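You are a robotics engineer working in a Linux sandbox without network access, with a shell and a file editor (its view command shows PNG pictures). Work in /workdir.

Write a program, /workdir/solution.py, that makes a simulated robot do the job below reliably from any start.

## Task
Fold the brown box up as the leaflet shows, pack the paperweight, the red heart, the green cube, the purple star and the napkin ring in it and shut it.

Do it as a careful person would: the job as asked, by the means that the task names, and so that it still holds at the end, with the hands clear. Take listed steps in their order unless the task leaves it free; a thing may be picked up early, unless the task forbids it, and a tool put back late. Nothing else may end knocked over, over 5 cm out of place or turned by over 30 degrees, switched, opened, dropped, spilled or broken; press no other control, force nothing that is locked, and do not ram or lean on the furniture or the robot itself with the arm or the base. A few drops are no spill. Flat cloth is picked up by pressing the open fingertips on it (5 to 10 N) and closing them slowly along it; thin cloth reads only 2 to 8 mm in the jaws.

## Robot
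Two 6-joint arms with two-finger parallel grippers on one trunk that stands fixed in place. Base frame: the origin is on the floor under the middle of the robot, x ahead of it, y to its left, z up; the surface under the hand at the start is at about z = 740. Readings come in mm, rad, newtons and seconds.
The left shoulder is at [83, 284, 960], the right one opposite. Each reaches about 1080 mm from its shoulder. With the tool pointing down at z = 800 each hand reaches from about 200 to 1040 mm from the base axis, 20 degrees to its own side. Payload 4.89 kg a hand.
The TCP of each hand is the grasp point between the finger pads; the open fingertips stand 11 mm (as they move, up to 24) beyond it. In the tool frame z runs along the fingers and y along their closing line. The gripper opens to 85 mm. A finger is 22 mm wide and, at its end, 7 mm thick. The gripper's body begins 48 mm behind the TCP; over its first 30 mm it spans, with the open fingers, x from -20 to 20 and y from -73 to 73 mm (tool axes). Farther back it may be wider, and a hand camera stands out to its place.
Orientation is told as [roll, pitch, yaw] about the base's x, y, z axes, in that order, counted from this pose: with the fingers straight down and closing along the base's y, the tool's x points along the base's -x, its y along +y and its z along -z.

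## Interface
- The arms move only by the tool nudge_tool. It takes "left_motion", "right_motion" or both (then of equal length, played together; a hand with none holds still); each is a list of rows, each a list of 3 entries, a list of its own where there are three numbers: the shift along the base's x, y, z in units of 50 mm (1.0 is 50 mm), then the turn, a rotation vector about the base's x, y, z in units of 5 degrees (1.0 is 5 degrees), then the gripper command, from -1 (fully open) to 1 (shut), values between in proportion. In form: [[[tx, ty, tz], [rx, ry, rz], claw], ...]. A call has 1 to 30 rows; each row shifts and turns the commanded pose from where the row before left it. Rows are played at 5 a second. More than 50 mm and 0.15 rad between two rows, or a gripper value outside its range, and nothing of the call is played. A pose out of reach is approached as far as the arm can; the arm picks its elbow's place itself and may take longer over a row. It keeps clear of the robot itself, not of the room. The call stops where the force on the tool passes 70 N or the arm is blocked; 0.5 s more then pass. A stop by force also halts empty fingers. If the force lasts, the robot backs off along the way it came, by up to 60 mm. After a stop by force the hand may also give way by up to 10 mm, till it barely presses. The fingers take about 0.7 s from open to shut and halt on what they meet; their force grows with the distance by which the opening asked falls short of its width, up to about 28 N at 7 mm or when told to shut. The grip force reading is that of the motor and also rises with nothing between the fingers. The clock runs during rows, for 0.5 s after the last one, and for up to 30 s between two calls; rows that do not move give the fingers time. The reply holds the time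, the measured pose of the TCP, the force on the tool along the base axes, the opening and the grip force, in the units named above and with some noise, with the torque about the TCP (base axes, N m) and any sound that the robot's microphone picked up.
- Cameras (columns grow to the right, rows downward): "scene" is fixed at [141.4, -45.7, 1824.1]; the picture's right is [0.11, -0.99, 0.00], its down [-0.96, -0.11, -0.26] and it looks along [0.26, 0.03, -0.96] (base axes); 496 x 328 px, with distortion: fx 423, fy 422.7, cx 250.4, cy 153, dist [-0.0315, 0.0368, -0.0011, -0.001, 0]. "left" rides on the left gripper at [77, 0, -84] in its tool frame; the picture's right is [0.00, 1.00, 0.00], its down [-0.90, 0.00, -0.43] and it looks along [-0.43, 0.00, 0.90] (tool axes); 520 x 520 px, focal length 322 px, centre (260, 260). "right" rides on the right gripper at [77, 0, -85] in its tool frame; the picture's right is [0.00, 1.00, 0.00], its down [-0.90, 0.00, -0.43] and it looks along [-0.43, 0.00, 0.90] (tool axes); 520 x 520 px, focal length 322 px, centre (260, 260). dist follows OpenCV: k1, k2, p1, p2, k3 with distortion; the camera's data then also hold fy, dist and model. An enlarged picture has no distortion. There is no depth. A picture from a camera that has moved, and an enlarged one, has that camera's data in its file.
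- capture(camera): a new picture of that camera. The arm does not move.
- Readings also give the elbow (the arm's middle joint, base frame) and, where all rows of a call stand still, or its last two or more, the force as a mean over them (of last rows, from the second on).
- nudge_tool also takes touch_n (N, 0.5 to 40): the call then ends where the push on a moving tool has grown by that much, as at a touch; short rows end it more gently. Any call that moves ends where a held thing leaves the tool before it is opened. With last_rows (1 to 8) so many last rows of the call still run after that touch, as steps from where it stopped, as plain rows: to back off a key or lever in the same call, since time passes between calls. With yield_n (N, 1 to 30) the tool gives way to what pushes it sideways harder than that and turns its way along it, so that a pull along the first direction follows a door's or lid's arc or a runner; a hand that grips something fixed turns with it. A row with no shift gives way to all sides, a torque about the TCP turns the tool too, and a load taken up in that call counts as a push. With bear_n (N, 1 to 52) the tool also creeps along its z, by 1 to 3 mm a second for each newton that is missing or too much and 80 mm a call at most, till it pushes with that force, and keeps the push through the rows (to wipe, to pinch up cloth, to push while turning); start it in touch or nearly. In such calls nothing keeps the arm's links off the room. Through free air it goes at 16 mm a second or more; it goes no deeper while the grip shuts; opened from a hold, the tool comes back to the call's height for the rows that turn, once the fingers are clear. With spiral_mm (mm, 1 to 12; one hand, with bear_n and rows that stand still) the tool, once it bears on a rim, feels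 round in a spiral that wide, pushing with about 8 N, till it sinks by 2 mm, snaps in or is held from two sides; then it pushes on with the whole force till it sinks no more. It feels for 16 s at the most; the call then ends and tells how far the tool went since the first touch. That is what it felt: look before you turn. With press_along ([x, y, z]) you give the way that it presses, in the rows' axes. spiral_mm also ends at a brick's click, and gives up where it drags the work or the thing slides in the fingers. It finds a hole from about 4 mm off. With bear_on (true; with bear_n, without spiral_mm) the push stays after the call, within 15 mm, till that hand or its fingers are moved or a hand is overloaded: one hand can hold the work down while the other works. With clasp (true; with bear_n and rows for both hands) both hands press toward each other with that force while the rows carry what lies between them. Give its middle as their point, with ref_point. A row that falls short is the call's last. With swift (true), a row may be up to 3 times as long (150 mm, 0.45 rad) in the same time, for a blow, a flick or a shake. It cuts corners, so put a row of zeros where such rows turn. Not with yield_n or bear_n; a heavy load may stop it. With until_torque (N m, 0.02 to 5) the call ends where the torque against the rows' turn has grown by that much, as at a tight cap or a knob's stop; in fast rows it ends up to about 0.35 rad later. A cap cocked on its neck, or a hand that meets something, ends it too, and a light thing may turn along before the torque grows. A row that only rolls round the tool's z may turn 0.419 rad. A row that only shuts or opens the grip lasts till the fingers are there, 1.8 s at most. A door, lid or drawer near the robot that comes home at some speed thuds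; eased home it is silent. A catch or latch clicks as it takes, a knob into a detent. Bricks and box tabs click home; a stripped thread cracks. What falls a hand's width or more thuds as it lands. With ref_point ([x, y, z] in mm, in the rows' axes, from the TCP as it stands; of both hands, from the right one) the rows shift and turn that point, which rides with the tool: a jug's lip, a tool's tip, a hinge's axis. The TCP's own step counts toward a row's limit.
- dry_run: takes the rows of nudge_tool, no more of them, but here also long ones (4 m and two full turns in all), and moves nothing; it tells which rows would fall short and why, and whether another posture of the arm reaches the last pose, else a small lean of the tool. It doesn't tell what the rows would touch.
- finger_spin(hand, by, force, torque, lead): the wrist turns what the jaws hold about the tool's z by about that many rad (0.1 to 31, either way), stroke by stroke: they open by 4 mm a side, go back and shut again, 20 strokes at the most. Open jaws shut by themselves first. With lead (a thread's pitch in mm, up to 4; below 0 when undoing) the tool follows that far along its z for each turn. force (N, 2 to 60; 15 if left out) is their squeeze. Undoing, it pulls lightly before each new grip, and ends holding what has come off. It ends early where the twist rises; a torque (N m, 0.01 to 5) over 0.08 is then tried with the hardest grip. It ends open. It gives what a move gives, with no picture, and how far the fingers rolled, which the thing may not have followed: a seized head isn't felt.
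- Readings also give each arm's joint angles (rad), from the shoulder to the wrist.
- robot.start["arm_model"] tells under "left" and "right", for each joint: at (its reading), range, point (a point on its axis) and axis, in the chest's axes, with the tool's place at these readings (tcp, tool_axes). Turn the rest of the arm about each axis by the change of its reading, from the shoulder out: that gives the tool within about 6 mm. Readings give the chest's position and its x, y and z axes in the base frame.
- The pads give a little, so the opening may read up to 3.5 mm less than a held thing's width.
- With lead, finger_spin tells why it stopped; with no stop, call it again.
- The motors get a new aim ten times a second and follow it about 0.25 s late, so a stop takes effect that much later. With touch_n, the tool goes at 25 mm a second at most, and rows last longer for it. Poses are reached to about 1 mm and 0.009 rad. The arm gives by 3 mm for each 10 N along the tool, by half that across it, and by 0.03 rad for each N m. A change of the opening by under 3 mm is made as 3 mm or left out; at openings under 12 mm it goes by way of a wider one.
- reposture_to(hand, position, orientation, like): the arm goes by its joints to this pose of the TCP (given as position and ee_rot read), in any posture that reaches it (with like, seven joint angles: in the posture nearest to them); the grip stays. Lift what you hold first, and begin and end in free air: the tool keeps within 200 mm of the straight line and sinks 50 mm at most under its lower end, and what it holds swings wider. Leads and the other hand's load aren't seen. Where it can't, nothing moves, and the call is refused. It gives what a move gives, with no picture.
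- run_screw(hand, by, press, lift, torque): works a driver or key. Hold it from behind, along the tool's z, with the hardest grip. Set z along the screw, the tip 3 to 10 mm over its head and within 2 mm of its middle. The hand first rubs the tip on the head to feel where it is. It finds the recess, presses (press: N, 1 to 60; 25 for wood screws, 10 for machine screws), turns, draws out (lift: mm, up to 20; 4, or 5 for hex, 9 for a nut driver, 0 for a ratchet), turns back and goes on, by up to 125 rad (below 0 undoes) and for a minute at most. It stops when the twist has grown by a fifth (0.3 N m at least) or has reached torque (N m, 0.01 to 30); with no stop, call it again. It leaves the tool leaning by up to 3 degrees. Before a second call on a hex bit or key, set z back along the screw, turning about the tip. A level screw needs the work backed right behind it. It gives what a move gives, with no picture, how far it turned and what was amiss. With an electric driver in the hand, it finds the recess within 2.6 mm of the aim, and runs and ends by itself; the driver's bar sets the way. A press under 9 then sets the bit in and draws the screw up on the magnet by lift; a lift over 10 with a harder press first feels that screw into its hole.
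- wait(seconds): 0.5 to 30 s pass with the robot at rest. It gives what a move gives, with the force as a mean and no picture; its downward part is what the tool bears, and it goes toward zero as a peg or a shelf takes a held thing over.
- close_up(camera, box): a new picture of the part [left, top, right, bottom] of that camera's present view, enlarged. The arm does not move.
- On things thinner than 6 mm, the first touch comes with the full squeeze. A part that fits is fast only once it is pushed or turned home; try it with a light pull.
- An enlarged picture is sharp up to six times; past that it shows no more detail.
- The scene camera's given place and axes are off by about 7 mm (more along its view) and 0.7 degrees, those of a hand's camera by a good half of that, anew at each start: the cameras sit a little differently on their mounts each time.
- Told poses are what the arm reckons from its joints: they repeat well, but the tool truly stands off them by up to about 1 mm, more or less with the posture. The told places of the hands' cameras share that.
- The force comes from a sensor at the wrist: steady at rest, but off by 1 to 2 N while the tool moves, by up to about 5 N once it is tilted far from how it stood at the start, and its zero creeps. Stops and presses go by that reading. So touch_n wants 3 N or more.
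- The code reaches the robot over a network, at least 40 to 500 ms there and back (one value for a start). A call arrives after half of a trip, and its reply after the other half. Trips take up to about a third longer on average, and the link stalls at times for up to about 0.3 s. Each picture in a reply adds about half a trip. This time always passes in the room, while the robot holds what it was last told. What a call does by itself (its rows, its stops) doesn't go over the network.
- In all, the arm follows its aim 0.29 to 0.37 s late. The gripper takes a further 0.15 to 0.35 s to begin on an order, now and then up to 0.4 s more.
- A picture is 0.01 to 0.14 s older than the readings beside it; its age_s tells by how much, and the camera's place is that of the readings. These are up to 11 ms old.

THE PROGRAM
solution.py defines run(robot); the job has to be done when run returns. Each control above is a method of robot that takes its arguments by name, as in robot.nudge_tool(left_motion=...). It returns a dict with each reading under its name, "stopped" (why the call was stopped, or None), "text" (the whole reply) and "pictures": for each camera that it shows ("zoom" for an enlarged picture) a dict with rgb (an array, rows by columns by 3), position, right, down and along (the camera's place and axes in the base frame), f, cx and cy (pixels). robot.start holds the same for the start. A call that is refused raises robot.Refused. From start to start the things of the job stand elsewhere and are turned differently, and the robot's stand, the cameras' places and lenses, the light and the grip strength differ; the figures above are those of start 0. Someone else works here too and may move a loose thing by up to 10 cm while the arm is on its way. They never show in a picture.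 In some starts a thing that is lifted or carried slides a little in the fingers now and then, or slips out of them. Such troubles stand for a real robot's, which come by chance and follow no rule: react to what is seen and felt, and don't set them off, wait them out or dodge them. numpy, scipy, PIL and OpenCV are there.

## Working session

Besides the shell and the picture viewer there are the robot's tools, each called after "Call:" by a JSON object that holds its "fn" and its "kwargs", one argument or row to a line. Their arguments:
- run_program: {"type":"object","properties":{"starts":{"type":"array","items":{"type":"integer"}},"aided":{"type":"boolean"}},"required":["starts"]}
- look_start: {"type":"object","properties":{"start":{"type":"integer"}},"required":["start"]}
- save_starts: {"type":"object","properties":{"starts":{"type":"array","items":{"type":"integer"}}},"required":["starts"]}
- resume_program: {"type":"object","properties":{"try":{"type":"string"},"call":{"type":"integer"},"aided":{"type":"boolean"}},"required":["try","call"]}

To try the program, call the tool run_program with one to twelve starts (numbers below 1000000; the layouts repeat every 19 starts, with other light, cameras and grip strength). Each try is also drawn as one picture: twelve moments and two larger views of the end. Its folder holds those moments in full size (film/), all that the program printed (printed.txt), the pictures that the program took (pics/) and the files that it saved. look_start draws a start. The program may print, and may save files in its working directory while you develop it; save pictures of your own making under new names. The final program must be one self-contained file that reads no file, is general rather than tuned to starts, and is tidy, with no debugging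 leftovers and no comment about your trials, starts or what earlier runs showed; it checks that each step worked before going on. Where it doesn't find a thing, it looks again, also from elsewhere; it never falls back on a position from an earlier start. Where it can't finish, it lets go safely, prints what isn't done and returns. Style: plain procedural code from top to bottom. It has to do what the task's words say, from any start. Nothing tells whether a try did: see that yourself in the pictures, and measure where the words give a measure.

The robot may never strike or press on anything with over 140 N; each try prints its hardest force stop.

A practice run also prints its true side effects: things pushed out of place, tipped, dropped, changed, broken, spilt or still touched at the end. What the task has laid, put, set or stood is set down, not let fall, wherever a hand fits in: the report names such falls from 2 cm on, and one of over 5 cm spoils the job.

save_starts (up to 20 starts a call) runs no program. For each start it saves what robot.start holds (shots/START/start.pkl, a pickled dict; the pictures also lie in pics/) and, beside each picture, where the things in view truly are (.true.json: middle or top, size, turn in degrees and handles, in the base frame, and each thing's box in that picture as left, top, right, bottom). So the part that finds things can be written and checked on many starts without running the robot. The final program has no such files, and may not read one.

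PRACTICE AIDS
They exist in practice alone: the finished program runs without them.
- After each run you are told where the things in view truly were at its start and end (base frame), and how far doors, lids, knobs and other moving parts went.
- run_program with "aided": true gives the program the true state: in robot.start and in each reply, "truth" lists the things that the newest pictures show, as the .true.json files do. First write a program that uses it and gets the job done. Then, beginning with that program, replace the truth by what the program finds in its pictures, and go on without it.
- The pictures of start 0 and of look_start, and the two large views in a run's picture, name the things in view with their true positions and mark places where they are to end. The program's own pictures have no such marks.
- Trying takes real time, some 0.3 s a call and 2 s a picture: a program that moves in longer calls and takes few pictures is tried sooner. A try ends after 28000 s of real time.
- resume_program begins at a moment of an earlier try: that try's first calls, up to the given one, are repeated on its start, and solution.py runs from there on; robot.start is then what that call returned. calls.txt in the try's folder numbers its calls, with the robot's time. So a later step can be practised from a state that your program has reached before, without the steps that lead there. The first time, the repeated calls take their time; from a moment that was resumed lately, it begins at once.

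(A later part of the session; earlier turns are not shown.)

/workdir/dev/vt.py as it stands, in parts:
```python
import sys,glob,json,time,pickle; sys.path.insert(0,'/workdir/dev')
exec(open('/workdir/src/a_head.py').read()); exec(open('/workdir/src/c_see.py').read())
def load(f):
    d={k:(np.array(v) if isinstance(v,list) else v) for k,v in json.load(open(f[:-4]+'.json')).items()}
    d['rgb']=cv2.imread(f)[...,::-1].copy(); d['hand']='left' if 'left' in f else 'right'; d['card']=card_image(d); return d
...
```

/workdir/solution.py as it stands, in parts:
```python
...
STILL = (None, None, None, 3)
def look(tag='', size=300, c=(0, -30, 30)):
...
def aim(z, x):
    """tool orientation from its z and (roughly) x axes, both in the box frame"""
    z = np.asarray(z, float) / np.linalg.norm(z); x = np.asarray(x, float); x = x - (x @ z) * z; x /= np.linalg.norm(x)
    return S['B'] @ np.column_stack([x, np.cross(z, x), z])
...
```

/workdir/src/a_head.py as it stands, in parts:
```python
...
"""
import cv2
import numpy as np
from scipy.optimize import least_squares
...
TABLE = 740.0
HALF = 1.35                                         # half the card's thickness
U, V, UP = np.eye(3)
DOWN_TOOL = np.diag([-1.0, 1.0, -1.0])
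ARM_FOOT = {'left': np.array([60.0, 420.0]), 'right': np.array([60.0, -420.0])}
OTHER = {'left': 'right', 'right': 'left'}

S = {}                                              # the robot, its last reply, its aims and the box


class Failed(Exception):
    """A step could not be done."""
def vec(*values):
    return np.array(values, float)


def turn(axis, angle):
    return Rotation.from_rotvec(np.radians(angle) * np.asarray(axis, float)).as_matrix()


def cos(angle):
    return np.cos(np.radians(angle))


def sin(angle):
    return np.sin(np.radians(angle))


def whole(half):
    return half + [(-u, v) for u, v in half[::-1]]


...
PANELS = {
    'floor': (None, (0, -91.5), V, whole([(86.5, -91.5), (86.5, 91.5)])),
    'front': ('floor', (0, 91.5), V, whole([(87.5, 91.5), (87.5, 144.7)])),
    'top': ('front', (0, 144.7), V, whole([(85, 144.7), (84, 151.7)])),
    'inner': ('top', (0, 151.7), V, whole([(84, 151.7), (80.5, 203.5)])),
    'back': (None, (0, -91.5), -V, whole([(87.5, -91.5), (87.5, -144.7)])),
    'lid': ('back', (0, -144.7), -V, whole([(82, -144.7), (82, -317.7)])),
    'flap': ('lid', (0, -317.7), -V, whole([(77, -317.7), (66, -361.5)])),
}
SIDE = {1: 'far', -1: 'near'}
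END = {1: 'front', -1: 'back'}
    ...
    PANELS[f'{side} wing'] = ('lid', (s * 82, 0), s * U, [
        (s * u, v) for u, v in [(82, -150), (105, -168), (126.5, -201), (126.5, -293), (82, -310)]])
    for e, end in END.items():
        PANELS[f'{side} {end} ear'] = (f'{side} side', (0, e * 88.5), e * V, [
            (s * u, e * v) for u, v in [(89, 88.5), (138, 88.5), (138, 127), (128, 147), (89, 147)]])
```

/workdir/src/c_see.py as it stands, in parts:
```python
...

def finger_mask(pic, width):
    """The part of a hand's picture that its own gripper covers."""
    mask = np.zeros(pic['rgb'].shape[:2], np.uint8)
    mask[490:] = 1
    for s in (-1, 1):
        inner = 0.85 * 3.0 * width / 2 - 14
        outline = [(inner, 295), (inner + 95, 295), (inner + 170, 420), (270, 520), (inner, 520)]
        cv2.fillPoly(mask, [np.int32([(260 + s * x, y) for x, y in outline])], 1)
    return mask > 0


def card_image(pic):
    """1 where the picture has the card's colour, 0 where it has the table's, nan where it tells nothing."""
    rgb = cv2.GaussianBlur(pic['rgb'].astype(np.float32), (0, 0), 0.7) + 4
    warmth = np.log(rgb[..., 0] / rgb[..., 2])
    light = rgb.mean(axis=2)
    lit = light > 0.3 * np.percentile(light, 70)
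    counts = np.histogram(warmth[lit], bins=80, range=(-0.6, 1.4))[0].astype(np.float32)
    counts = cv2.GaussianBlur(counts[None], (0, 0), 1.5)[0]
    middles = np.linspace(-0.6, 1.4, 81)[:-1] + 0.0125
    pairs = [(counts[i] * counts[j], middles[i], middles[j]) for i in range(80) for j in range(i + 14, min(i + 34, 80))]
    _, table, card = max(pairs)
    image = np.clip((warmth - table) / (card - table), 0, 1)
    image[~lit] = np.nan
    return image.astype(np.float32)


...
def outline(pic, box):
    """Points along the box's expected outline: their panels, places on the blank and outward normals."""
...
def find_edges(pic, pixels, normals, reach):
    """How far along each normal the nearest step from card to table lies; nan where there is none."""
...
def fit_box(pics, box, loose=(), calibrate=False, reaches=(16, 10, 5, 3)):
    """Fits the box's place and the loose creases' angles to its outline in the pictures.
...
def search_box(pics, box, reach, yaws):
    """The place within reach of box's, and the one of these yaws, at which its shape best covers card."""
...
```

```bash
cd /workdir && python3 - <<'E'
s=open('src/a_head.py').read()
s=s.replace("[(82, -150), (105, -168), (126.5, -201), (126.5, -293), (82, -310)]])","[(82, -148), (98.5, -158), (111.5, -173), (120.3, -188), (126.5, -202),\n                                (126.5, -293), (82, -310)]])")
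s=s.replace("whole([(77, -317.7), (66, -361.5)])","whole([(76.5, -317.7), (65, -361.5)])")
s=s.replace("(138, 127), (128, 147), (89, 147)]","(138, 128), (128, 147.7), (89, 147.7)]")
s=s.replace("OTHER = {'left': 'right', 'right': 'left'}\n","OTHER = {'left': 'right', 'right': 'left'}\nPARK = {'left': (420, 200, 1100), 'right': (420, -600, 1100)}\nSTILL = (None, None, None, 3)\n")
s=s.replace("import cv2\n","import re\n\nimport cv2\n")
open('src/a_head.py','w').write(s)
s=open('src/c_see.py').read()
a=s.index('def finger_mask'); b=s.index('def card_image')
s=s[:a]+s[b:]
open('src/c_see.py','w').write(s)
E
cat > src/b_move.py <<'E'


# ---------------------------------------------------------------- moving the hands
# A way point is (TCP position, tool axes, opening, least number of rows); None keeps what was before.

def pose(hand):
    reply = S['reply']
    axes = Rotation.from_euler('xyz', reply[hand + '_ee_rot']).as_matrix() @ DOWN_TOOL
    return vec(*reply[hand + '_position']), axes


def rows_through(hand, way):
    """The poses and openings of the rows that take a hand through its way points."""
    p, R = S['aim'][hand]
    opening = S['opening'][hand]
    rows = []
    for q, Q, wanted, least in way:
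        q, Q, wanted = p if q is None else q, R if Q is None else Q, opening if wanted is None else wanted
        spin = Rotation.from_matrix(Q @ R.T).as_rotvec(degrees=True)
        count = int(np.ceil(max(least, np.linalg.norm(q - p) / 40, np.linalg.norm(spin) / 7.5)))
        for f in np.arange(1, count + 1) / count:
            rows.append((p + f * (q - p), turn(spin, f) @ R, opening + f * (wanted - opening)))
        p, R, opening = q, Q, wanted
    return rows


def move(left=(), right=(), carrying=False, **options):
    """Plays the hands' way points together. Returns why it stopped, or None."""
    plan = {hand: rows_through(hand, way) for hand, way in (('left', left), ('right', right)) if way}
    count = max(len(rows) for rows in plan.values())
    for rows in plan.values():
        rows += rows[-1:] * (count - len(rows))
    done = 0
    while done < count:
        motions = {}
        for hand, rows in plan.items():
            motions[hand + '_motion'] = []
            for q, Q, opening in rows[done:done + 30]:
                p, R = S['aim'][hand]
                spin = Rotation.from_matrix(Q @ R.T).as_rotvec(degrees=True)
                motions[hand + '_motion'].append([list((q - p) / 50), list(spin / 5), float(np.clip(1 - opening / 42.5, -1, 1))])
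                S['aim'][hand], S['opening'][hand] = (q, Q), opening
        reply = S['reply'] = S['robot'].nudge_tool(**motions, **options)
        S['clicks'] += sum(line.count('click') for line in reply['text'].splitlines() if 'heard' in line)
        stop = reply['stopped']
        short = any(np.linalg.norm(pose(h)[0] - S['aim'][h][0]) > 25
                    or np.trace(pose(h)[1] @ S['aim'][h][1].T) < 1 + 2 * cos(8) for h in plan)
        if stop or short or 'bear_n' in options:
            S['aim'].update({hand: pose(hand) for hand in plan})
        if stop and 'left the tool' in stop and not carrying:
            row = done + int(re.search(r'row (\d+)', stop).group(1))
            done = min(max(row - 2, done), count - 1)
            for hand, rows in plan.items():
                S['opening'][hand] = rows[done][2]
                rows[done:done + 1] = (rows_through(hand, [(*rows[done], 4)]) + rows[done:done + 1] * 30)[:6]
            count += 5
        elif stop and ('as much as was asked' in stop or 'left the tool' in stop):
            return stop
        elif stop:
            raise Failed('a hand was stopped: ' + stop)
        elif short and 'bear_n' not in options:
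            raise Failed('a hand could not reach its aim')
        else:
            done += 30
    return None


def go(hand, *way, **options):
    return move(**{hand: way}, **options)


def wait(seconds):
    S['reply'] = S['robot'].wait(seconds=seconds)


def box_axes():
    return turn(UP, S['box']['yaw'])


def box_origin():
    return vec(S['box']['x'], S['box']['y'], TABLE)


def force(hand):
    """The force on a hand, along the box's axes."""
    return box_axes().T @ S['reply'][hand + '_ft_force']


def tool(camera_side, lean=0.0, toward=UP):
    """Tool axes with the camera on that side and the hand leaning over that way (box frame)."""
    z = -UP * cos(lean) - toward * sin(lean)
    x = camera_side - (camera_side @ z) * z
    x = x / np.linalg.norm(x)
    return box_axes() @ np.column_stack([x, np.cross(z, x), z])


def tip_offset(axes, opening, finger=None):
    """From the TCP to the point between the fingertips, or to the pad's end of the finger on that side."""
    length = np.sqrt(57.5 ** 2 - (opening / 2 - 5.7) ** 2) - 33.1
    side = 0 if finger is None else np.sign(axes[:, 1] @ box_axes() @ finger)
    return axes @ vec(0, side * opening / 2, length)


def at(point, axes, opening, finger=None, rows=1):
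    """The way point that puts the fingertips at this point of the box frame."""
    return box_origin() + box_axes() @ point - tip_offset(axes, opening, finger), axes, opening, rows


def tip(hand, finger=None):
    """Where the fingertips are, in the box frame."""
    p, axes = pose(hand)
    return box_axes().T @ (p + tip_offset(axes, S['opening'][hand], finger) - box_origin())


def shifted(hand, by, rows=1):
    """The way point that lies by this much (box frame) from the hand's present aim."""
    return S['aim'][hand][0] + box_axes() @ by, None, None, rows


def jaws(hand, opening):
    go(hand, (None, None, opening, 4), STILL)


def rise(hand, height):
    """Takes the fingertips straight up to this height over the table, unless they are higher."""
    missing = height - tip(hand)[2]
    if missing > 0:
        go(hand, shifted(hand, UP * min(missing, 15), 2), shifted(hand, UP * missing))
    S['aim'][hand] = pose(hand)


def travel(hand, goal, clear=100):
    """Takes a hand to a way point, passing over everything lower than clear."""
    rise(hand, clear)
    over = vec(*goal[0][:2], max(goal[0][2], TABLE + clear + 15))
    go(hand, (over, goal[1], goal[2], 1), goal, STILL)


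def park(hand, clear=100):
    travel(hand, (vec(*PARK[hand]), DOWN_TOOL, None, 1), clear)


def feel(hand, by, push=4):
    """Moves slowly by this much at most, till the hand touches. Tells whether it did."""
    return bool(go(hand, shifted(hand, by, int(np.linalg.norm(by) / 1.7) + 1), touch_n=push))


def hold_down(hand, point, toward, push, lean=25, clear=100):
    """Presses the card on the table at this point, with the hand leaning away from the other one."""
    axes = tool(toward, lean, toward)
    travel(hand, at(point + UP * 12, axes, 30), clear)
    if not feel(hand, -UP * 16):
        raise Failed('the card to hold down was not felt')
    go(hand, STILL, bear_n=push, bear_on=True, press_along=[0, 0, -1])
E
cat > src/d_look.py <<'E'


def picture(hand):
    S['reply'] = S['robot'].capture(camera=hand)
    pic = dict(S['reply']['pictures'][hand], hand=hand)
    for key in ('position', 'right', 'down', 'along'):
        pic[key] = vec(*pic[key])
    pic['card'] = card_image(pic)
    return pic


def matches_well(box):
    return box['share'] > 0.55 and box['points'] > 70


def survey():
    """Finds the flat blank, and learns from views all round it how the cameras sit on their mounts."""
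    for x, y in ((420, -200), (480, -300), (380, -100)):
        move(left=[(vec(x, y + 400, 1216), DOWN_TOOL, 85, 1), STILL], right=[(vec(x, y, 1216), DOWN_TOOL, 85, 1), STILL])
        pics = [picture('left'), picture('right')]
        S['box'] = fit_box(pics, search_box(pics, dict(S['box'], x=480, y=-100), 400, range(-60, 61, 3)), calibrate=True)
        if not matches_well(S['box']):
            continue
        for hand, v in (('left', 0), ('right', -60)):
            park(OTHER[hand])
            home = box_axes().T @ vec(*ARM_FOOT[hand] - box_origin()[:2], 0)
            for swing, height in ((-80, 300), (0, 170), (80, 260)):
                go(hand, at(vec(0, v, height), tool(turn(UP, swing) @ home), 85), STILL)
                pics.append(picture(hand))
        S['box'] = fit_box(pics, S['box'], calibrate=True)
        if all(matches_well(fit_box([pic], S['box'], reaches=())) for pic in pics[2:]):
            return
    raise Failed('the flat box was not found')


def look_at_box(hand, v=-70, height=280, loose=()):
    """Measures anew where the box is and how far its loose creases are folded."""
    for shift in (vec(0, 0, 0), vec(40, -30, 60), vec(-30, 0, 120)):
        travel(hand, at(vec(0, v, height) + shift, tool(-U), 85))
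        pics = [picture(hand)]
        box = fit_box(pics, S['box'], loose)
        if box['share'] < 0.75:
            found = fit_box(pics, search_box(pics, S['box'], 120, S['box']['yaw'] + np.arange(-30, 31, 3)), loose)
            box = max(box, found, key=lambda b: b['points'])
        if matches_well(box):
            S['box'] = box
            return
    raise Failed('the box was not recognised')
E
cat > src/e_fold.py <<'E'


# ---------------------------------------------------------------- folding

def swung(crease, out, way, radius, angle, behind=HALF):
    """The point at this radius, that far behind a panel that has swung from out toward way."""
    along, face = out * cos(angle) + way * sin(angle), way * cos(angle) - out * sin(angle)
    return crease + radius * along - behind * face


def hook_up(hand, crease, out, length, camera_side, give=1.5):
    """Lifts a flat panel by its edge with the pad of one open finger, till it leans on it at 60 degrees.

    A first short lift sets the crease a little, so that the finger then gets under the edge.
    give is how much the panel shortens as it bends.
    """
    axes = tool(camera_side, 4, out)
    beside = vec(*(crease + out * (length + 7))[:2], 0)
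    travel(hand, at(beside + UP * 6, axes, 85, out), 80)
    free = force(hand)
    if not feel(hand, -UP * 10, 3) or tip(hand, out)[2] > 1.8:
        return False
    down = S['aim'][hand][0] - UP * 1.5
    for first, last, push in ((0, 24, 14), (7, 60, 9)) * 3:
        go(hand, (down, None, None, 1), (down - box_axes() @ out * 11, None, None, 3), STILL)
        for _ in range(5):
            missing = push - (force(hand) - free) @ out
            if missing < 0:
                break
            go(hand, shifted(hand, -out * np.clip((missing + 1) / 2.2, 1, 4)), STILL)
        start = swung(0, out, UP, length, first, 0) - UP * 1.5
        go(hand, *[shifted(hand, swung(0, out, UP, length - give * min(1, (angle - first) / 15), angle, 0) - start)
                   for angle in np.linspace(first, last, 8)[1:]], STILL)
        if first and (force(hand) - free) @ out > 1:
            return True
        go(hand, (vec(*down[:2], S['aim'][hand][0][2]), None, None, 1))
    return False


def fold_flat_panel(name, along, length, camera_side, over, need, look):
    """Folds a flat panel with the right hand, past its place so that it springs back to it."""
    _, point, out, _ = PANELS[name]
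    crease = vec(*point, HALF) + along
    for _ in range(4):
        axes = tool(camera_side, 4, out)
        if S['box'][name] > 45:
            behind = swung(crease, out, UP, length - 9, S['box'][name] - 10, 12)
            travel('right', at(behind, axes, 85, out), 80)
        elif not hook_up('right', crease, out, length, camera_side):
            look(())
            continue
        way = [at(swung(crease, out, UP, length - 9, angle), axes, 85, out) for angle in np.linspace(85, over, 8)]
        go('right', *way)
        wait(5)
        go('right', *way[::-2], at(crease + out * 35 + UP * (length - 8), axes, 85, out))
        S['box'][name] = 0.6 * over - 7
        look((name,))
        if S['box'][name] > need:
            return
    raise Failed(f'the {name} did not stay folded')


def fold_side(s):
    look_at_box('right')
    park('right')
    hold_down('left', vec(0, 55, 0), V, 40)
    look_at_box('right')
    for end in END.values():
        S['box'][f'{SIDE[s]} {end} ear'] = -10
    fold_flat_panel(f'{SIDE[s]} side', -35 * V, 53, -V, 155, 75, lambda loose: look_at_box('right', loose=loose))


def draw_to_work_place(s):
    """Takes the raised side as a handle and slides the blank to where both hands reach all of it."""
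    park('left')
    look_at_box('right', loose=[f'{SIDE[s]} side'])
    handle = vec(s * 88, -45, 24)
    travel('right', at(handle, tool(-V), 40))
    jaws('right', 0)
    handle = vec(s * 86.5, *handle[1:])
    way = []
    start = dict(S['box'])
    for f in np.linspace(0, 1, 16)[1:]:
        S['box'].update({key: start[key] + f * (goal - start[key]) for key, goal in WORK_PLACE.items()})
        way.append(at(handle, tool(-V), 0))
    go('right', *way, STILL)
    jaws('right', 40)


def fold_sides():
    """Leaflet step 2. The first side is the one with more room beside it."""
    first = -1 if S['box']['x'] >= 440 else 1
    fold_side(first)
    draw_to_work_place(first)
    fold_side(-first)


def fold_ear(hand, s, e):
    crease, out, inward = vec(s * 86.5, e * 88.5, 14), e * V, -s * U

    def peg(angle, behind=13):
        return at(swung(crease, out, inward, 40, angle, behind), tool(out, np.interp(angle, (-40, 40), (12, 0)), inward), 0)

    travel(hand, peg(-45), 80)
    free = force(hand)
    way = [peg(angle) for angle in np.linspace(-45, 160, 15)]
    go(hand, *way[1:])
    wait(5)
    felt = np.linalg.norm((force(hand) - free)[:2])
    go(hand, *way[:8:-1], peg(75, 15))
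    S['box'][f'{SIDE[s]} {END[e]} ear'] = 97
    return felt


def fold_ears():
    """Leaflet step 3."""
    for s in (1, -1):
        print('ear', fold_ear('right', s, -1))
    park('left')
    look_at_box('right')
    hold_down('right', vec(0, -40, 0), -V, 30)
    for s in (1, -1):
        print('ear', fold_ear('left', s, 1))
E
cat > src/z_run.py <<'E'


def begin(robot):
    S.update(robot=robot, reply=robot.start, clicks=0)
    S['aim'] = {hand: pose(hand) for hand in ARM_FOOT}
    S['opening'] = {hand: 85 for hand in ARM_FOOT}
    S['mount'] = {hand: np.zeros(6) for hand in ARM_FOOT}
    S['box'] = dict.fromkeys([*PANELS, 'x', 'y', 'yaw'], 0.0)


STEPS = ['survey', 'fold_sides', 'fold_ears']
E
sed -i "s/^STILL = /WORK_PLACE = {'x': 430, 'y': -265, 'yaw': 0}\nSTILL = /" src/a_head.py
cat > dev/dbg.py <<'E'


# ================= practice only
import pickle, traceback, sys, types
D = {'n': CFG['call'], 'T': {}, 'k': 0}
def fmt(v): return '(' + ' '.join('%.1f' % x for x in v) + ')'
def wrap_robot(robot):
    ns = types.SimpleNamespace(start=robot.start, Refused=robot.Refused)
    def mk(name):
        def f(**kw):
            r = getattr(robot, name)(**kw); D['n'] += 1
            if 'truth' in r:
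                D['last'] = r['truth']
                for t in r['truth']: D['T'][t['name']] = t
            for l in r.get('text', '').splitlines():
                if 'heard' in l: print('   #%d' % D['n'], l[:80])
            if r.get('stopped') and 'as much as' not in r['stopped'] and CFG['stops']: print('   #%d' % D['n'], r['stopped'][:62])
            return r
        return f
    for name in ('nudge_tool', 'capture', 'wait', 'close_up', 'dry_run', 'reposture_to'): setattr(ns, name, mk(name))
    return ns
ABB = {'left side': 'FS', 'right side': 'NS', 'left wing': 'FWg', 'right wing': 'NWg'}
def tru():
    if 'last' not in D: return ''
    a = {t['name'][10:]: t['now'] for t in D['last'] if 'moves' in t}
    b = D['T'].get('brown box')
    s = 'true %d %d %d t%s ' % (b['centre'][0], b['centre'][1], b['yaw'] % 360 - 180, b['tilt']) if b else ''
    return s + ' '.join('%s=%.0f' % (''.join(x[0] for x in k.split()).upper(), v) for k, v in sorted(a.items()) if abs(v) > 1.5 and (not CFG['only'] or any(o in k for o in CFG['only'])))
def ang(tag=''):
    S['reply'] = S['robot'].capture(camera='right'); print('  ', tag, tru())
def save_look(im, tag=''):
    im = im.copy(); cv2.putText(im, tag, (4, 16), 0, 0.55, (0, 255, 255), 2); D['k'] += 1; cv2.imwrite('look_%03d.png' % D['k'], im)
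def draw(pic, box):
    im = pic['rgb'][..., ::-1].copy(); _, _, px, n = outline(pic, box)
    if len(px):
        for p, s in zip(px, find_edges(pic, px, n, 3)): cv2.circle(im, (int(p[0] * 16), int(p[1] * 16)), 14, (0, 255, 0) if abs(s) < 1.5 else (0, 0, 255), -1, cv2.LINE_AA, 4)
    return im
def scene(tag='', size=420, c=(0, -60, 30)):
    if 'sc' not in D: D['sc'] = S['robot'].capture(camera='scene')['pictures']['scene']
    sc = D['sc']; d = box_origin() + box_axes() @ c - sc['position']; z = d @ sc['along']
    q = vec(sc['cx'] + sc['f'] * (d @ sc['right']) / z, sc['cy'] + sc['f'] * (d @ sc['down']) / z); k = size / 2 * sc['f'] / z
    b = [max(0, q[0] - 1.5 * k), max(0, q[1] - k), min(496, q[0] + 1.5 * k), min(328, q[1] + k)]
    save_look(S['robot'].close_up(camera='scene', box=[int(x) for x in b])['pictures']['zoom']['rgb'][..., ::-1], tag)
def cam(hand, tag=''): save_look(S['robot'].capture(camera=hand)['pictures'][hand]['rgb'][..., ::-1], tag)
_picture = picture
def picture(hand):
    D['pic'] = _picture(hand); return D['pic']
_look = look_at_box
def look_at_box(hand, *a, **kw):
    try: _look(hand, *a, **kw)
    finally:
        b = S['box']; save_look(draw(D['pic'], b), '#%d' % D['n'])
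        if CFG['looks']: print('  look %d %s %.1f %.1f %.1f' % (D['k'], hand[0], b['x'], b['y'], b['yaw']), *['%s=%.0f' % (k, b[k]) for k in kw.get('loose', ())], 'q %.2f/%d' % (b['share'], b['points']), '|', tru())
_hook = hook_up
def hook_up(hand, crease, out, *a, **kw):
    n = D['n']; r = _hook(hand, crease, out, *a, **kw)
    print('  hook', r, 'calls', D['n'] - n, fmt(tip(hand, out)), fmt(force(hand))); return r
def run(robot):
    if 'left_position' not in robot.start: robot.start.update(robot.wait(seconds=0.5)); D['n'] += 1
    begin(wrap_robot(robot))
    if CFG['state']: S.update(pickle.loads(CFG['state']))
    try:
        for name in CFG['steps']:
            pickle.dump((D['n'], {k: v for k, v in S.items() if k not in ('robot', 'reply')}), open('state_%s.pkl' % name, 'wb'))
            print('==', name, '#%d' % D['n'], 't=%.0f' % S['reply']['time'])
            globals()[name]()
        pickle.dump((D['n'], {k: v for k, v in S.items() if k not in ('robot', 'reply')}), open('state_end.pkl', 'wb'))
        print('== end #%d t=%.0f' % (D['n'], S['reply']['time']))
    except Exception:
        print(traceback.format_exc()[-900:]); print('#%d' % D['n'], {h: (fmt(tip(h)), fmt(force(h))) for h in ARM_FOOT}); scene('failed')
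E
cat > dev/build.py <<'E'
"""build.py steps(comma list or a:b) [try:state] [x=extra.py] [only=a,b] [looks=0] [stops=0]"""
import sys,glob,pickle,re
src=''.join(open(f).read() for f in sorted(glob.glob('/workdir/src/*.py')))
cfg=dict(call=0,state=None,only=[],looks=1,stops=1); extra=''
steps=re.search(r'STEPS = (\[.*?\])',src,re.S); steps=eval(steps.group(1)) if steps else []
a=sys.argv[1]
if ':' in a:
    i,j=a.split(':'); cfg['steps']=steps[steps.index(i) if i else 0:steps.index(j)+1 if j else None]
else: cfg['steps']=a.split(',')
for a in sys.argv[2:]:
    if a.startswith('x='): extra=open('/workdir/dev/'+a[2:]).read()
    elif a.startswith('only='): cfg['only']=a[5:].split(',')
    elif '=' in a: k,v=a.split('='); cfg[k]=int(v)
    else:
        t,s=a.split(':'); d=glob.glob(f'/workdir/runs/{t}*')[0]; n,st=pickle.load(open(f'{d}/state_{s}.pkl','rb'))
        cfg['call']=n; cfg['state']=pickle.dumps(st); print('resume',d.split('/')[-1],'call',n)
open('/workdir/solution.py','w').write(src+'\nCFG = '+repr(cfg)+'\n'+open('/workdir/dev/dbg.py').read()+'\n'+extra)
compile(open('/workdir/solution.py').read(),'s','exec')
E
cat > dev/sheet.py <<'E'
import sys,glob,cv2,numpy as np
d=sorted(glob.glob('/workdir/runs/*'))[-1] if len(sys.argv)<2 or sys.argv[1]=='-' else glob.glob('/workdir/runs/%s*'%sys.argv[1])[0]
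fs=sorted(glob.glob(d+'/look_*.png'))
if len(sys.argv)>2: fs=[fs[i-1 if i>0 else i] for i in eval(sys.argv[2])]
def ld(f):
    im=cv2.imread(f); h,w=im.shape[:2]
    if h==w: im=im[:400]
    return cv2.resize(im,(468,360) if h==w else (468,310),interpolation=cv2.INTER_AREA) if h==w else cv2.copyMakeBorder(cv2.resize(im,(468,310),interpolation=cv2.INTER_AREA),0,50,0,0,0)
ims=[ld(f) for f in fs]
nc=min(len(ims),3)
while len(ims)%nc: ims.append(ims[0]*0)
cv2.imwrite('/workdir/view/s.png',np.vstack([np.hstack(ims[i:i+nc]) for i in range(0,len(ims),nc)]))
print(d,len(fs))
E
python3 dev/build.py :
```

```text
(no output)
```

Call:
{"fn": "run_program", "kwargs": {
  "starts": [17],
  "aided": true
}}

```text
start 17: the program crashed; ended at 4 s after 3 calls; force stops 0; side effects: none; picture: runs/030_start17/film.png
truly, at the start (base frame, mm): brown box middle [374.0, -252.0, 741.0], turned -159.0 degrees; paperweight middle [609.0, 160.0, 757.0], turned 75.0 degrees; brown box inside top [375.0, -253.0, 743.0], turned -159.0 degrees; red heart middle [547.0, 98.0, 757.0], turned 86.0 degrees; green cube middle [524.0, 183.0, 762.0], turned 97.0 degrees; purple star middle [459.0, 120.0, 757.0], turned 108.0 degrees; napkin ring middle [439.0, 206.0, 759.0], turned 119.0 degrees; box leaflet middle [706.0, -248.0, 873.0], turned -90.0 degrees; small carrying board middle [514.0, 146.0, 744.0], turned 75.0 degrees; brown box left back ear middle [521.0, -322.0, 741.0], turned to 0.0 degrees (shut 90.0, open 0.0); brown box left lid wing middle [553.0, -436.0, 741.0], turned to 0.0 degrees (shut 90.0, open 0.0); brown box left side middle [480.0, -212.0, 741.0], turned to 0.0 degrees (shut 90.0, open 0.0); teal t-shirt middle [657.0, 418.0, 786.0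], its own corners (two of the hem, then the upper outer ends) [[662.0, 446.0, 786.0], [564.0, 408.0, 741.0], [640.0, 445.0, 741.0], [730.0, 299.0, 741.0]], the middle of its top edge [645.0, 390.0, 747.0], 12% lying open; brown box back wall middle [416.0, -363.0, 741.0], turned to -0.0 degrees (shut 90.0, open 0.0); brown box lid middle [455.0, -468.0, 741.0], turned to 0.0 degrees (shut 90.0, open 0.0); brown box left front ear middle [439.0, -102.0, 741.0], turned to -0.0 degrees (shut 90.0, open 0.0)
truly, at the end (base frame, mm): brown box middle [374.0, -252.0, 741.0], turned -159.0 degrees; paperweight middle [609.0, 160.0, 757.0], turned 75.0 degrees; brown box inside top [375.0, -253.0, 743.0], turned -159.0 degrees; red heart middle [547.0, 98.0, 757.0], turned 86.0 degrees; green cube middle [524.0, 183.0, 762.0], turned 97.0 degrees; purple star middle [459.0, 120.0, 757.0], turned 108.0 degrees; napkin ring middle [439.0, 206.0, 759.0], turned 119.0 degrees
truly, parts that move: brown box left back ear turns from 90 (shut) to 0 (open) degrees: 0 at the start, 0 to 0 on the way, 0 at the end; brown box left lid wing turns from 90 (shut) to 0 (open) degrees: 0 at the start, 0 to 0 on the way, 0 at the end; brown box left side turns from 90 (shut) to 0 (open) degrees: 0 at the start, 0 to 0 on the way, 0 at the end; brown box back wall turns from 90 (shut) to 0 (open) degrees: -0 at the start, -0 to -0 on the way, -0 at the end; brown box lid turns from 90 (shut) to 0 (open) degrees: 0 at the start, 0 to 0 on the way, 0 at the end; brown box left front ear turns from 90 (shut) to 0 (open) degrees: -0 at the start, -0 to -0 on the way, -0 at the end
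^^
  File "solution.py", line 416, in survey
    park(OTHER[hand])
    ~~~~^^^^^^^^^^^^^
  File "solution.py", line 210, in park
    travel(hand, (vec(*PARK[hand]), DOWN_TOOL, None, 1), clear)
    ~~~~~~^^^^^^^^^^^^^^^^^^^^^^^^^^^^^^^^^^^^^^^^^^^^^^^^^^^^^
  File "solution.py", line 204, in travel
    rise(hand, clear)
    ~~~~^^^^^^^^^^^^^
  File "solution.py", line 196, in rise
    missing = height - tip(hand)[2]
                       ~~~^^^^^^
  File "solution.py", line 181, in tip
    p, axes = pose(hand)
              ~~~~^^^^^^
  File "solution.py", line 78, in pose
    axes = Rotation.from_euler('xyz', reply[hand + '_ee_rot']).as_matrix() @ DOWN_TOOL
                                      ~~~~~^^^^^^^^^^^^^^^^^^
KeyError: 'right_ee_rot'

Traceback (most recent call last):
  File "solution.py", line 641, in run
    globals()[name]()
    ~~~~~~~~~~~~~~~^^
  File "solution.py", line 416, in survey
    park(OTHER[hand])
    ~~~~^^^^^^^^^^^^^
  File "solution.py", line 210, in park
    travel(hand, (vec(*PARK[hand]), DOWN_TOOL, None, 1), clear)
    ~~~~~~^^^^^^^^^^^^^^^^^^^^^^^^^^^^^^^^^^^^^^^^^^^^^^^^^^^^^
  File "solution.py", line 204, in travel
    rise(hand, clear)
    ~~~~^^^^^^^^^^^^^
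  File "solution.py", line 196, in rise
    missing = height - tip(hand)[2]
                       ~~~^^^^^^
  File "solution.py", line 181, in tip
    p, axes = pose(hand)
              ~~~~^^^^^^
  File "solution.py", line 78, in pose
    axes = Rotation.from_euler('xyz', reply[hand + '_ee_rot']).as_matrix() @ DOWN_TOOL
                                      ~~~~~^^^^^^^^^^^^^^^^^^
KeyError: 'right_ee_rot'

During handling of the above exception, another exception occurred:

Traceback (most recent call last):
  File "solution.py", line 645, in run
    print(traceback.format_exc()[-900:]); print('#%d' % D['n'], {h: (fmt(tip(h)), fmt(force(h))) for h in ARM_FOOT}); scene('failed')
                                                                         ~~~^^^
  File "solution.py", line 181, in tip
    p, axes = pose(hand)
              ~~~~^^^^^^
  File "solution.py", line 78, in pose
    axes = Rotation.from_euler('xyz', reply[hand + '_ee_rot']).as_matrix() @ DOWN_TOOL
                                      ~~~~~^^^^^^^^^^^^^^^^^^
KeyError: 'left_ee_rot'
```

```bash
cd /workdir && python3 - <<'E'
s=open('src/d_look.py').read()
s=s.replace("""    S['reply'] = S['robot'].capture(camera=hand)
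    pic = dict(S['reply']['pictures'][hand], hand=hand)""","""    pic = dict(S['robot'].capture(camera=hand)['pictures'][hand], hand=hand)""")
open('src/d_look.py','w').write(s)
s=open('dev/dbg.py').read()
s=s.replace("S['reply'] = S['robot'].capture(camera='right'); print","S['robot'].capture(camera='right'); print")
open('dev/dbg.py','w').write(s)
E
python3 dev/build.py :
```

```text
(no output)
```

Call:
{"fn": "run_program", "kwargs": {
  "starts": [17],
  "aided": true
}}

```text
start 17: the program ran to its end; ended at 194 s after 80 calls; force stops 0; side effects: box is still touched; picture: runs/031_start17/film.png
truly, at the start (base frame, mm): brown box middle [374.0, -252.0, 741.0], turned -159.0 degrees; paperweight middle [609.0, 160.0, 757.0], turned 75.0 degrees; brown box inside top [375.0, -253.0, 743.0], turned -159.0 degrees; red heart middle [547.0, 98.0, 757.0], turned 86.0 degrees; green cube middle [524.0, 183.0, 762.0], turned 97.0 degrees; purple star middle [459.0, 120.0, 757.0], turned 108.0 degrees; napkin ring middle [439.0, 206.0, 759.0], turned 119.0 degrees; box leaflet middle [706.0, -248.0, 873.0], turned -90.0 degrees; small carrying board middle [514.0, 146.0, 744.0], turned 75.0 degrees; brown box left back ear middle [521.0, -322.0, 741.0], turned to 0.0 degrees (shut 90.0, open 0.0); brown box left lid wing middle [553.0, -436.0, 741.0], turned to 0.0 degrees (shut 90.0, open 0.0); brown box left side middle [480.0, -212.0, 741.0], turned to 0.0 degrees (shut 90.0, open 0.0); teal t-shirt middle [657.0, 418.0, 786.0], its own corners (two of the hem, then the upper outer ends) [[662.0, 446.0, 786.0], [564.0, 408.0, 741.0], [640.0, 445.0, 741.0], [730.0, 299.0, 741.0]], the middle of its top edge [645.0, 390.0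, 747.0], 12% lying open; brown box back wall middle [416.0, -363.0, 741.0], turned to -0.0 degrees (shut 90.0, open 0.0); brown box lid middle [455.0, -468.0, 741.0], turned to 0.0 degrees (shut 90.0, open 0.0); brown box left front ear middle [439.0, -102.0, 741.0], turned to -0.0 degrees (shut 90.0, open 0.0)
truly, at the end (base frame, mm): brown box middle [430.0, -266.0, 741.0], turned -180.0 degrees; paperweight middle [609.0, 160.0, 757.0], turned 75.0 degrees; brown box inside top [430.0, -268.0, 743.0], turned -180.0 degrees; red heart middle [547.0, 98.0, 757.0], turned 86.0 degrees; green cube middle [524.0, 183.0, 762.0], turned 97.0 degrees; purple star middle [459.0, 120.0, 757.0], turned 108.0 degrees; brown box front wall middle [430.0, -148.0, 742.0], turned to 0.2 degrees (shut 90.0, open 0.0); brown box wall top middle [430.0, -118.0, 742.0], turned to -0.0 degrees (shut 90.0, open 0.0); brown box left front ear middle [524.0, -149.0, 767.0], turned to -11.6 degrees (shut 90.0, open 0.0); brown box left side middle [519.0, -266.0, 768.0], turned to 85.1 degrees (shut 90.0, open 0.0); brown box inner wall middle [430.0, -88.0, 742.0], turned to -0.0 degrees (shut 90.0, open 0.0); brown box right front ear middle [317.0, -149.0, 742.0], turned to 0.2 degrees (shut 90.0, open 0.0); brown box right side middle [317.0, -266.0, 742.0], turned to 0.1 degrees (shut 90.0, open 0.0); brown box back wall middle [430.0, -384.0, 741.0], turned to 0.0 degrees (shut 90.0, open 0.0); brown box left back ear middle [525.0, -383.0, 767.0], turned to -11.6 degrees (shut 90.0, open 0.0); brown box right back ear middle [317.0, -384.0, 742.0], turned to 0.0 degrees (shut 90.0, open 0.0)
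truly, parts that move: brown box left back ear turns from 90 (shut) to 0 (open) degrees: 0 at the start, -27.9 to 0 on the way, -11.6 at the end; brown box left lid wing turns from 90 (shut) to 0 (open) degrees: 0 at the start, 0 to 0 on the way, 0 at the end; brown box left side turns from 90 (shut) to 0 (open) degrees: 0 at the start, 0 to 146.6 on the way, 85.1 at the end; brown box back wall turns from 90 (shut) to 0 (open) degrees: -0 at the start, -0.3 to 0.1 on the way, 0 at the end; brown box lid turns from 90 (shut) to 0 (open) degrees: 0 at the start, 0 to 0.2 on the way, 0.2 at the end; brown box left front ear turns from 90 (shut) to 0 (open) degrees: -0 at the start, -27.9 to -0 on the way, -11.6 at the end; brown box lid flap turns from 90 (shut) to 0 (open) degrees: 0 at the start, 0 to 0 on the way, 0 at the end; brown box right lid wing turns from 90 (shut) to 0 (open) degrees: 0 at the start, 0 to 0 on the way, 0 at the end
== survey #0 t=0
== fold_sides #17 t=38
  look 1 r 373.7 -252.8 20.8 q 0.95/207 | true 374 -252 21 t0 
  look 2 r 374.0 -253.1 20.8 q 0.95/181 | true 374 -252 21 t0 
  hook True calls 9 (108.5 -35.3 39.2) (7.0 -0.8 3.2)
  look 3 r 372.7 -254.4 20.1 far side=85 q 0.94/169 | true 373 -254 20 t0 LBE=-12 LFE=-12 LS=85
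   #41 stopped in row 4 (left hand): the held thing left the tool; th
  look 4 r 372.8 -253.6 20.1 far side=85 q 0.94/208 | true 373 -253 20 t0 LBE=-12 LFE=-12 LS=85
  look 5 r 428.7 -265.9 0.4 q 0.95/221 | true 429 -265 0 t0 LBE=-12 LFE=-12 LS=85
  look 6 r 428.9 -265.6 0.4 q 0.97/200 | true 429 -265 0 t0 LBE=-12 LFE=-12 LS=85
  hook False calls 2 (-147.3 -35.2 17.2) (0.8 -0.7 0.1)
  look 7 r 429.0 -265.9 0.4 q 0.87/175 | true 430 -266 0 t0 LBE=-12 LFE=-12 LS=85
  hook False calls 2 (-146.2 -35.2 17.7) (0.4 -0.4 0.1)
  look 8 r 429.0 -266.2 0.4 q 0.87/177 | true 430 -266 0 t0 LBE=-12 LFE=-12 LS=85
  hook False calls 2 (-146.1 -35.6 19.2) (0.1 -0.4 0.1)
  look 9 r 429.2 -266.7 0.4 q 0.86/175 | true 430 -266 0 t0 LBE=-12 LFE=-12 LS=85
  hook False calls 2 (-146.8 -35.1 15.1) (0.1 -0.4 0.0)
  look 10 r 429.2 -266.8 0.3 q 0.87/176 | true 430 -266 0 t0 LBE=-12 LFE=-12 LS=85
Traceback (most recent call last):
  File "solution.py", line 640, in run
    globals()[name]()
    ~~~~~~~~~~~~~~~^^
  File "solution.py", line 533, in fold_sides
    fold_side(-first)
    ~~~~~~~~~^^^^^^^^
  File "solution.py", line 508, in fold_side
    fold_flat_panel(f'{SIDE[s]} side', -35 * V, 53, -V, 155, 75, lambda loose: look_at_box('right', loose=loose))
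    ~~~~~~~~~~~~~~~^^^^^^^^^^^^^^^^^^^^^^^^^^^^^^^^^^^^^^^^^^^^^^^^^^^^^^^^^^^^^^^^^^^^^^^^^^^^^^^^^^^^^^^^^^^^^^
  File "solution.py", line 498, in fold_flat_panel
    raise Failed(f'the {name} did not stay folded')
<run_path>.Failed: the near side did not stay folded

#78 {'left': ('(0.3 55.4 7.1)', '(-4.6 1.9 39.5)'), 'right': ('(0.6 -69.4 279.7)', '(-0.3 -0.2 -0.7)')}
```

```bash
cd /workdir && cat > dev/x1.py <<'E'
def dry(hand, *way):
    p, R = S['aim'][hand]; rows = []
    for q, Q, w, _ in way:
        rows.append([list((q - p) / 50), list(Rotation.from_matrix(Q @ R.T).as_rotvec(degrees=True) / 5), -1]); p, R = q, Q
    return S['robot'].dry_run(**{hand + '_motion': rows})['text']
def probe():
    S['box'].update(x=430, y=-265, yaw=0)
    for lean in (4, 0):
        ax = tool(-V, lean, -U)
        print(lean, dry('right', *[at(vec(-146, -35, z), ax, 85, -U) for z in (100, 50, 20, 0)])[:700])
    for v in (60, -35, -135, -255, -330):
        for c in (-V, -U):
            ax = tool(c, 0, -U)
            t = dry('right', at(vec(0, v, 150), ax, 85), *[at(vec(u, v, 0), ax, 85) for u in range(-60, -201, -10)])
            m = re.search(r'ows? (\d+)', t); print(v, c, 'first short x', 430 - 60 - 10 * (int(m.group(1)) - 2) if m else t[:50], t[:0])
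E
python3 dev/build.py probe x=x1.py
```

```text
(no output)
```

Call:
{"fn": "resume_program", "kwargs": {
  "try": "031_start17",
  "call": 78,
  "aided": true
}}

```text
start 17: the program ran to its end; ended at 196 s after 12 calls; force stops 0; side effects: box is still touched; picture: runs/032_start17/film.png
truly, at the start (base frame, mm): brown box middle [374.0, -252.0, 741.0], turned -159.0 degrees; paperweight middle [609.0, 160.0, 757.0], turned 75.0 degrees; brown box inside top [375.0, -253.0, 743.0], turned -159.0 degrees; red heart middle [547.0, 98.0, 757.0], turned 86.0 degrees; green cube middle [524.0, 183.0, 762.0], turned 97.0 degrees; purple star middle [459.0, 120.0, 757.0], turned 108.0 degrees; napkin ring middle [439.0, 206.0, 759.0], turned 119.0 degrees; box leaflet middle [706.0, -248.0, 873.0], turned -90.0 degrees; small carrying board middle [514.0, 146.0, 744.0], turned 75.0 degrees; brown box left back ear middle [521.0, -322.0, 741.0], turned to 0.0 degrees (shut 90.0, open 0.0); brown box left lid wing middle [553.0, -436.0, 741.0], turned to 0.0 degrees (shut 90.0, open 0.0); brown box left side middle [480.0, -212.0, 741.0], turned to 0.0 degrees (shut 90.0, open 0.0); teal t-shirt middle [657.0, 418.0, 786.0], its own corners (two of the hem, then the upper outer ends) [[662.0, 446.0, 786.0], [564.0, 408.0, 741.0], [640.0, 445.0, 741.0], [730.0, 299.0, 741.0]], the middle of its top edge [645.0, 390.0, 747.0], 12% lying open; brown box back wall middle [416.0, -363.0, 741.0], turned to -0.0 degrees (shut 90.0, open 0.0); brown box lid middle [455.0, -468.0, 741.0], turned to 0.0 degrees (shut 90.0, open 0.0); brown box left front ear middle [439.0, -102.0, 741.0], turned to -0.0 degrees (shut 90.0, open 0.0)
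truly, at the end (base frame, mm): brown box middle [430.0, -266.0, 741.0], turned -180.0 degrees; paperweight middle [609.0, 160.0, 757.0], turned 75.0 degrees; brown box inside top [430.0, -268.0, 743.0], turned -180.0 degrees; red heart middle [547.0, 98.0, 757.0], turned 86.0 degrees; green cube middle [524.0, 183.0, 762.0], turned 97.0 degrees; purple star middle [459.0, 120.0, 757.0], turned 108.0 degrees; napkin ring middle [439.0, 206.0, 759.0], turned 119.0 degrees; brown box front wall middle [430.0, -148.0, 742.0], turned to 0.2 degrees (shut 90.0, open 0.0); brown box wall top middle [430.0, -118.0, 742.0], turned to -0.0 degrees (shut 90.0, open 0.0); brown box left front ear middle [524.0, -149.0, 767.0], turned to -11.6 degrees (shut 90.0, open 0.0); brown box left side middle [519.0, -266.0, 768.0], turned to 85.1 degrees (shut 90.0, open 0.0); brown box inner wall middle [430.0, -88.0, 742.0], turned to -0.0 degrees (shut 90.0, open 0.0); brown box right front ear middle [317.0, -149.0, 742.0], turned to 0.2 degrees (shut 90.0, open 0.0); brown box right side middle [317.0, -266.0, 742.0], turned to 0.1 degrees (shut 90.0, open 0.0); brown box back wall middle [430.0, -384.0, 741.0], turned to 0.0 degrees (shut 90.0, open 0.0); brown box left back ear middle [525.0, -383.0, 767.0], turned to -11.6 degrees (shut 90.0, open 0.0)
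truly, parts that move: brown box left back ear turns from 90 (shut) to 0 (open) degrees: 0 at the start, -27.9 to 0 on the way, -11.6 at the end; brown box left lid wing turns from 90 (shut) to 0 (open) degrees: 0 at the start, 0 to 0 on the way, 0 at the end; brown box left side turns from 90 (shut) to 0 (open) degrees: 0 at the start, 0 to 146.6 on the way, 85.1 at the end; brown box back wall turns from 90 (shut) to 0 (open) degrees: -0 at the start, -0.3 to 0.1 on the way, 0 at the end; brown box lid turns from 90 (shut) to 0 (open) degrees: 0 at the start, 0 to 0.2 on the way, 0.2 at the end; brown box left front ear turns from 90 (shut) to 0 (open) degrees: -0 at the start, -27.9 to -0 on the way, -11.6 at the end; brown box lid flap turns from 90 (shut) to 0 (open) degrees: 0 at the start, 0 to 0 on the way, 0 at the end; brown box right lid wing turns from 90 (shut) to 0 (open) degrees: 0 at the start, 0 to 0 on the way, 0 at the end
== probe #0 t=193
4 right hand would fall short: row 4 (row 4: the arm would meet the robot's body; short by 13.0 mm and 0.0 rad; no clear posture reaches the last pose from here; it does with the tool turned by [0.0, -0.262, 0.0] rad about the base axes)
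0 every row is in reach
60 [-0. -1. -0.] first short x 370 
60 [-1. -0. -0.] first short x 380 
-35 [-0. -1. -0.] first short x 300 
-35 [-1. -0. -0.] first short x 300 
-135 [-0. -1. -0.] first short x 330 
-135 [-1. -0. -0.] first short x 330 
-255 [-0. -1. -0.] first short x 310 
-255 [-1. -0. -0.] first short x 310 
-330 [-0. -1. -0.] first short x 270 
-330 [-1. -0. -0.] first short x 270 
== end #12 t=193
```

```bash
cd /workdir && sed -i "s/WORK_PLACE = .*/WORK_PLACE = {'x': 446, 'y': -260, 'yaw': 1}/" src/a_head.py && sed -i "s/tool(camera_side, 4, out)/tool(camera_side, 3, out)/" src/e_fold.py && cat >> src/e_fold.py <<'E'


def raise_front_wall():
    """Leaflet step 4, with the left hand while the right one holds the floor."""
    crease, axes = vec(0, 91.5, HALF), tool(-U, 3, V)
    for _ in range(3):
        look_at_box('left', 60, 240)
        if hook_up('left', crease, V, 112, -U, give=4):
            way = [at(swung(crease, V, UP, 95, angle), axes, 85, V) for angle in (70, 80, 90, 98)]
            go('left', *way)
            wait(4)
            go('left', *way[::-1], at(swung(crease, V, UP, 125, 50), axes, 85, V), shifted('left', vec(0, 0, 0)))
            S['box'].update(front=48, top=8, inner=2)
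            look_at_box('left', 60, 240, loose=['front'])
            if S['box']['front'] > 30:
                return
    raise Failed('the front wall did not come up')


def roll_inner_wall():
    """Leaflet step 5: one finger rolls the inner wall over the ears, the other one backs the front wall."""
    crease, top = vec(0, 91.5, HALF), vec(0, 88, 54.5)
    rest = S['box']['front']
    axes = tool(-U, 25, V)
    travel('left', at(swung(crease, V, UP, 98, rest - 12, 14), axes, 85, -V), 130)
    go('left', *[at(swung(crease, V, UP, 98, angle, 8), axes, 85, -V) for angle in np.linspace(rest, 90, 5)])
    for angle, lean, opening in ((20, 25, 85), (40, 25, 85), (60, 22, 85), (80, 19, 80), (100, 17, 72), (115, 15, 65)):
        behind = 8 - 7 * min(1, angle / 90)
        go('left', at(swung(top, UP, -V, 42, angle, behind), tool(-U, lean, V), opening, -V, 3))
    for v, z, lean, opening in ((55, 30, 15, 55), (62, 27, 12, 38), (70, 25, 8, 25), (76, 25, 4, 19), (80, 25, 0, 16)):
        go('left', at(vec(0, v, z), tool(-U, lean, V), opening, -V, 4))
    S['box'].update(front=90, top=88, inner=92)


def lock_inner_wall():
    S['clicks'] = 0
    upright = tool(-U)
    go('left', at(vec(-40, 88, 25), upright, 16, rows=4), at(vec(-40, 88, 25), upright, 12.5), STILL)
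    travel('right', at(vec(60, 87, 70), tool(-V, 35, U), 0), 100)
    feel('right', -UP * 16)
    for _ in range(8):
        go('right', shifted('right', -UP * 2.5, 2), STILL)
        print(fmt(tip('right')), fmt(force('right')), S['clicks'])
        if force('right')[2] > 34:
            break
    rise('right', 120)
    jaws('left', 40)
    park('right')
    look_at_box('left', 20, 240)
E
sed -i "s/'fold_ears'\]/'fold_ears', 'raise_front_wall', 'roll_inner_wall', 'lock_inner_wall']/" src/z_run.py; python3 dev/build.py : stops=0
```

```text
(no output)
```

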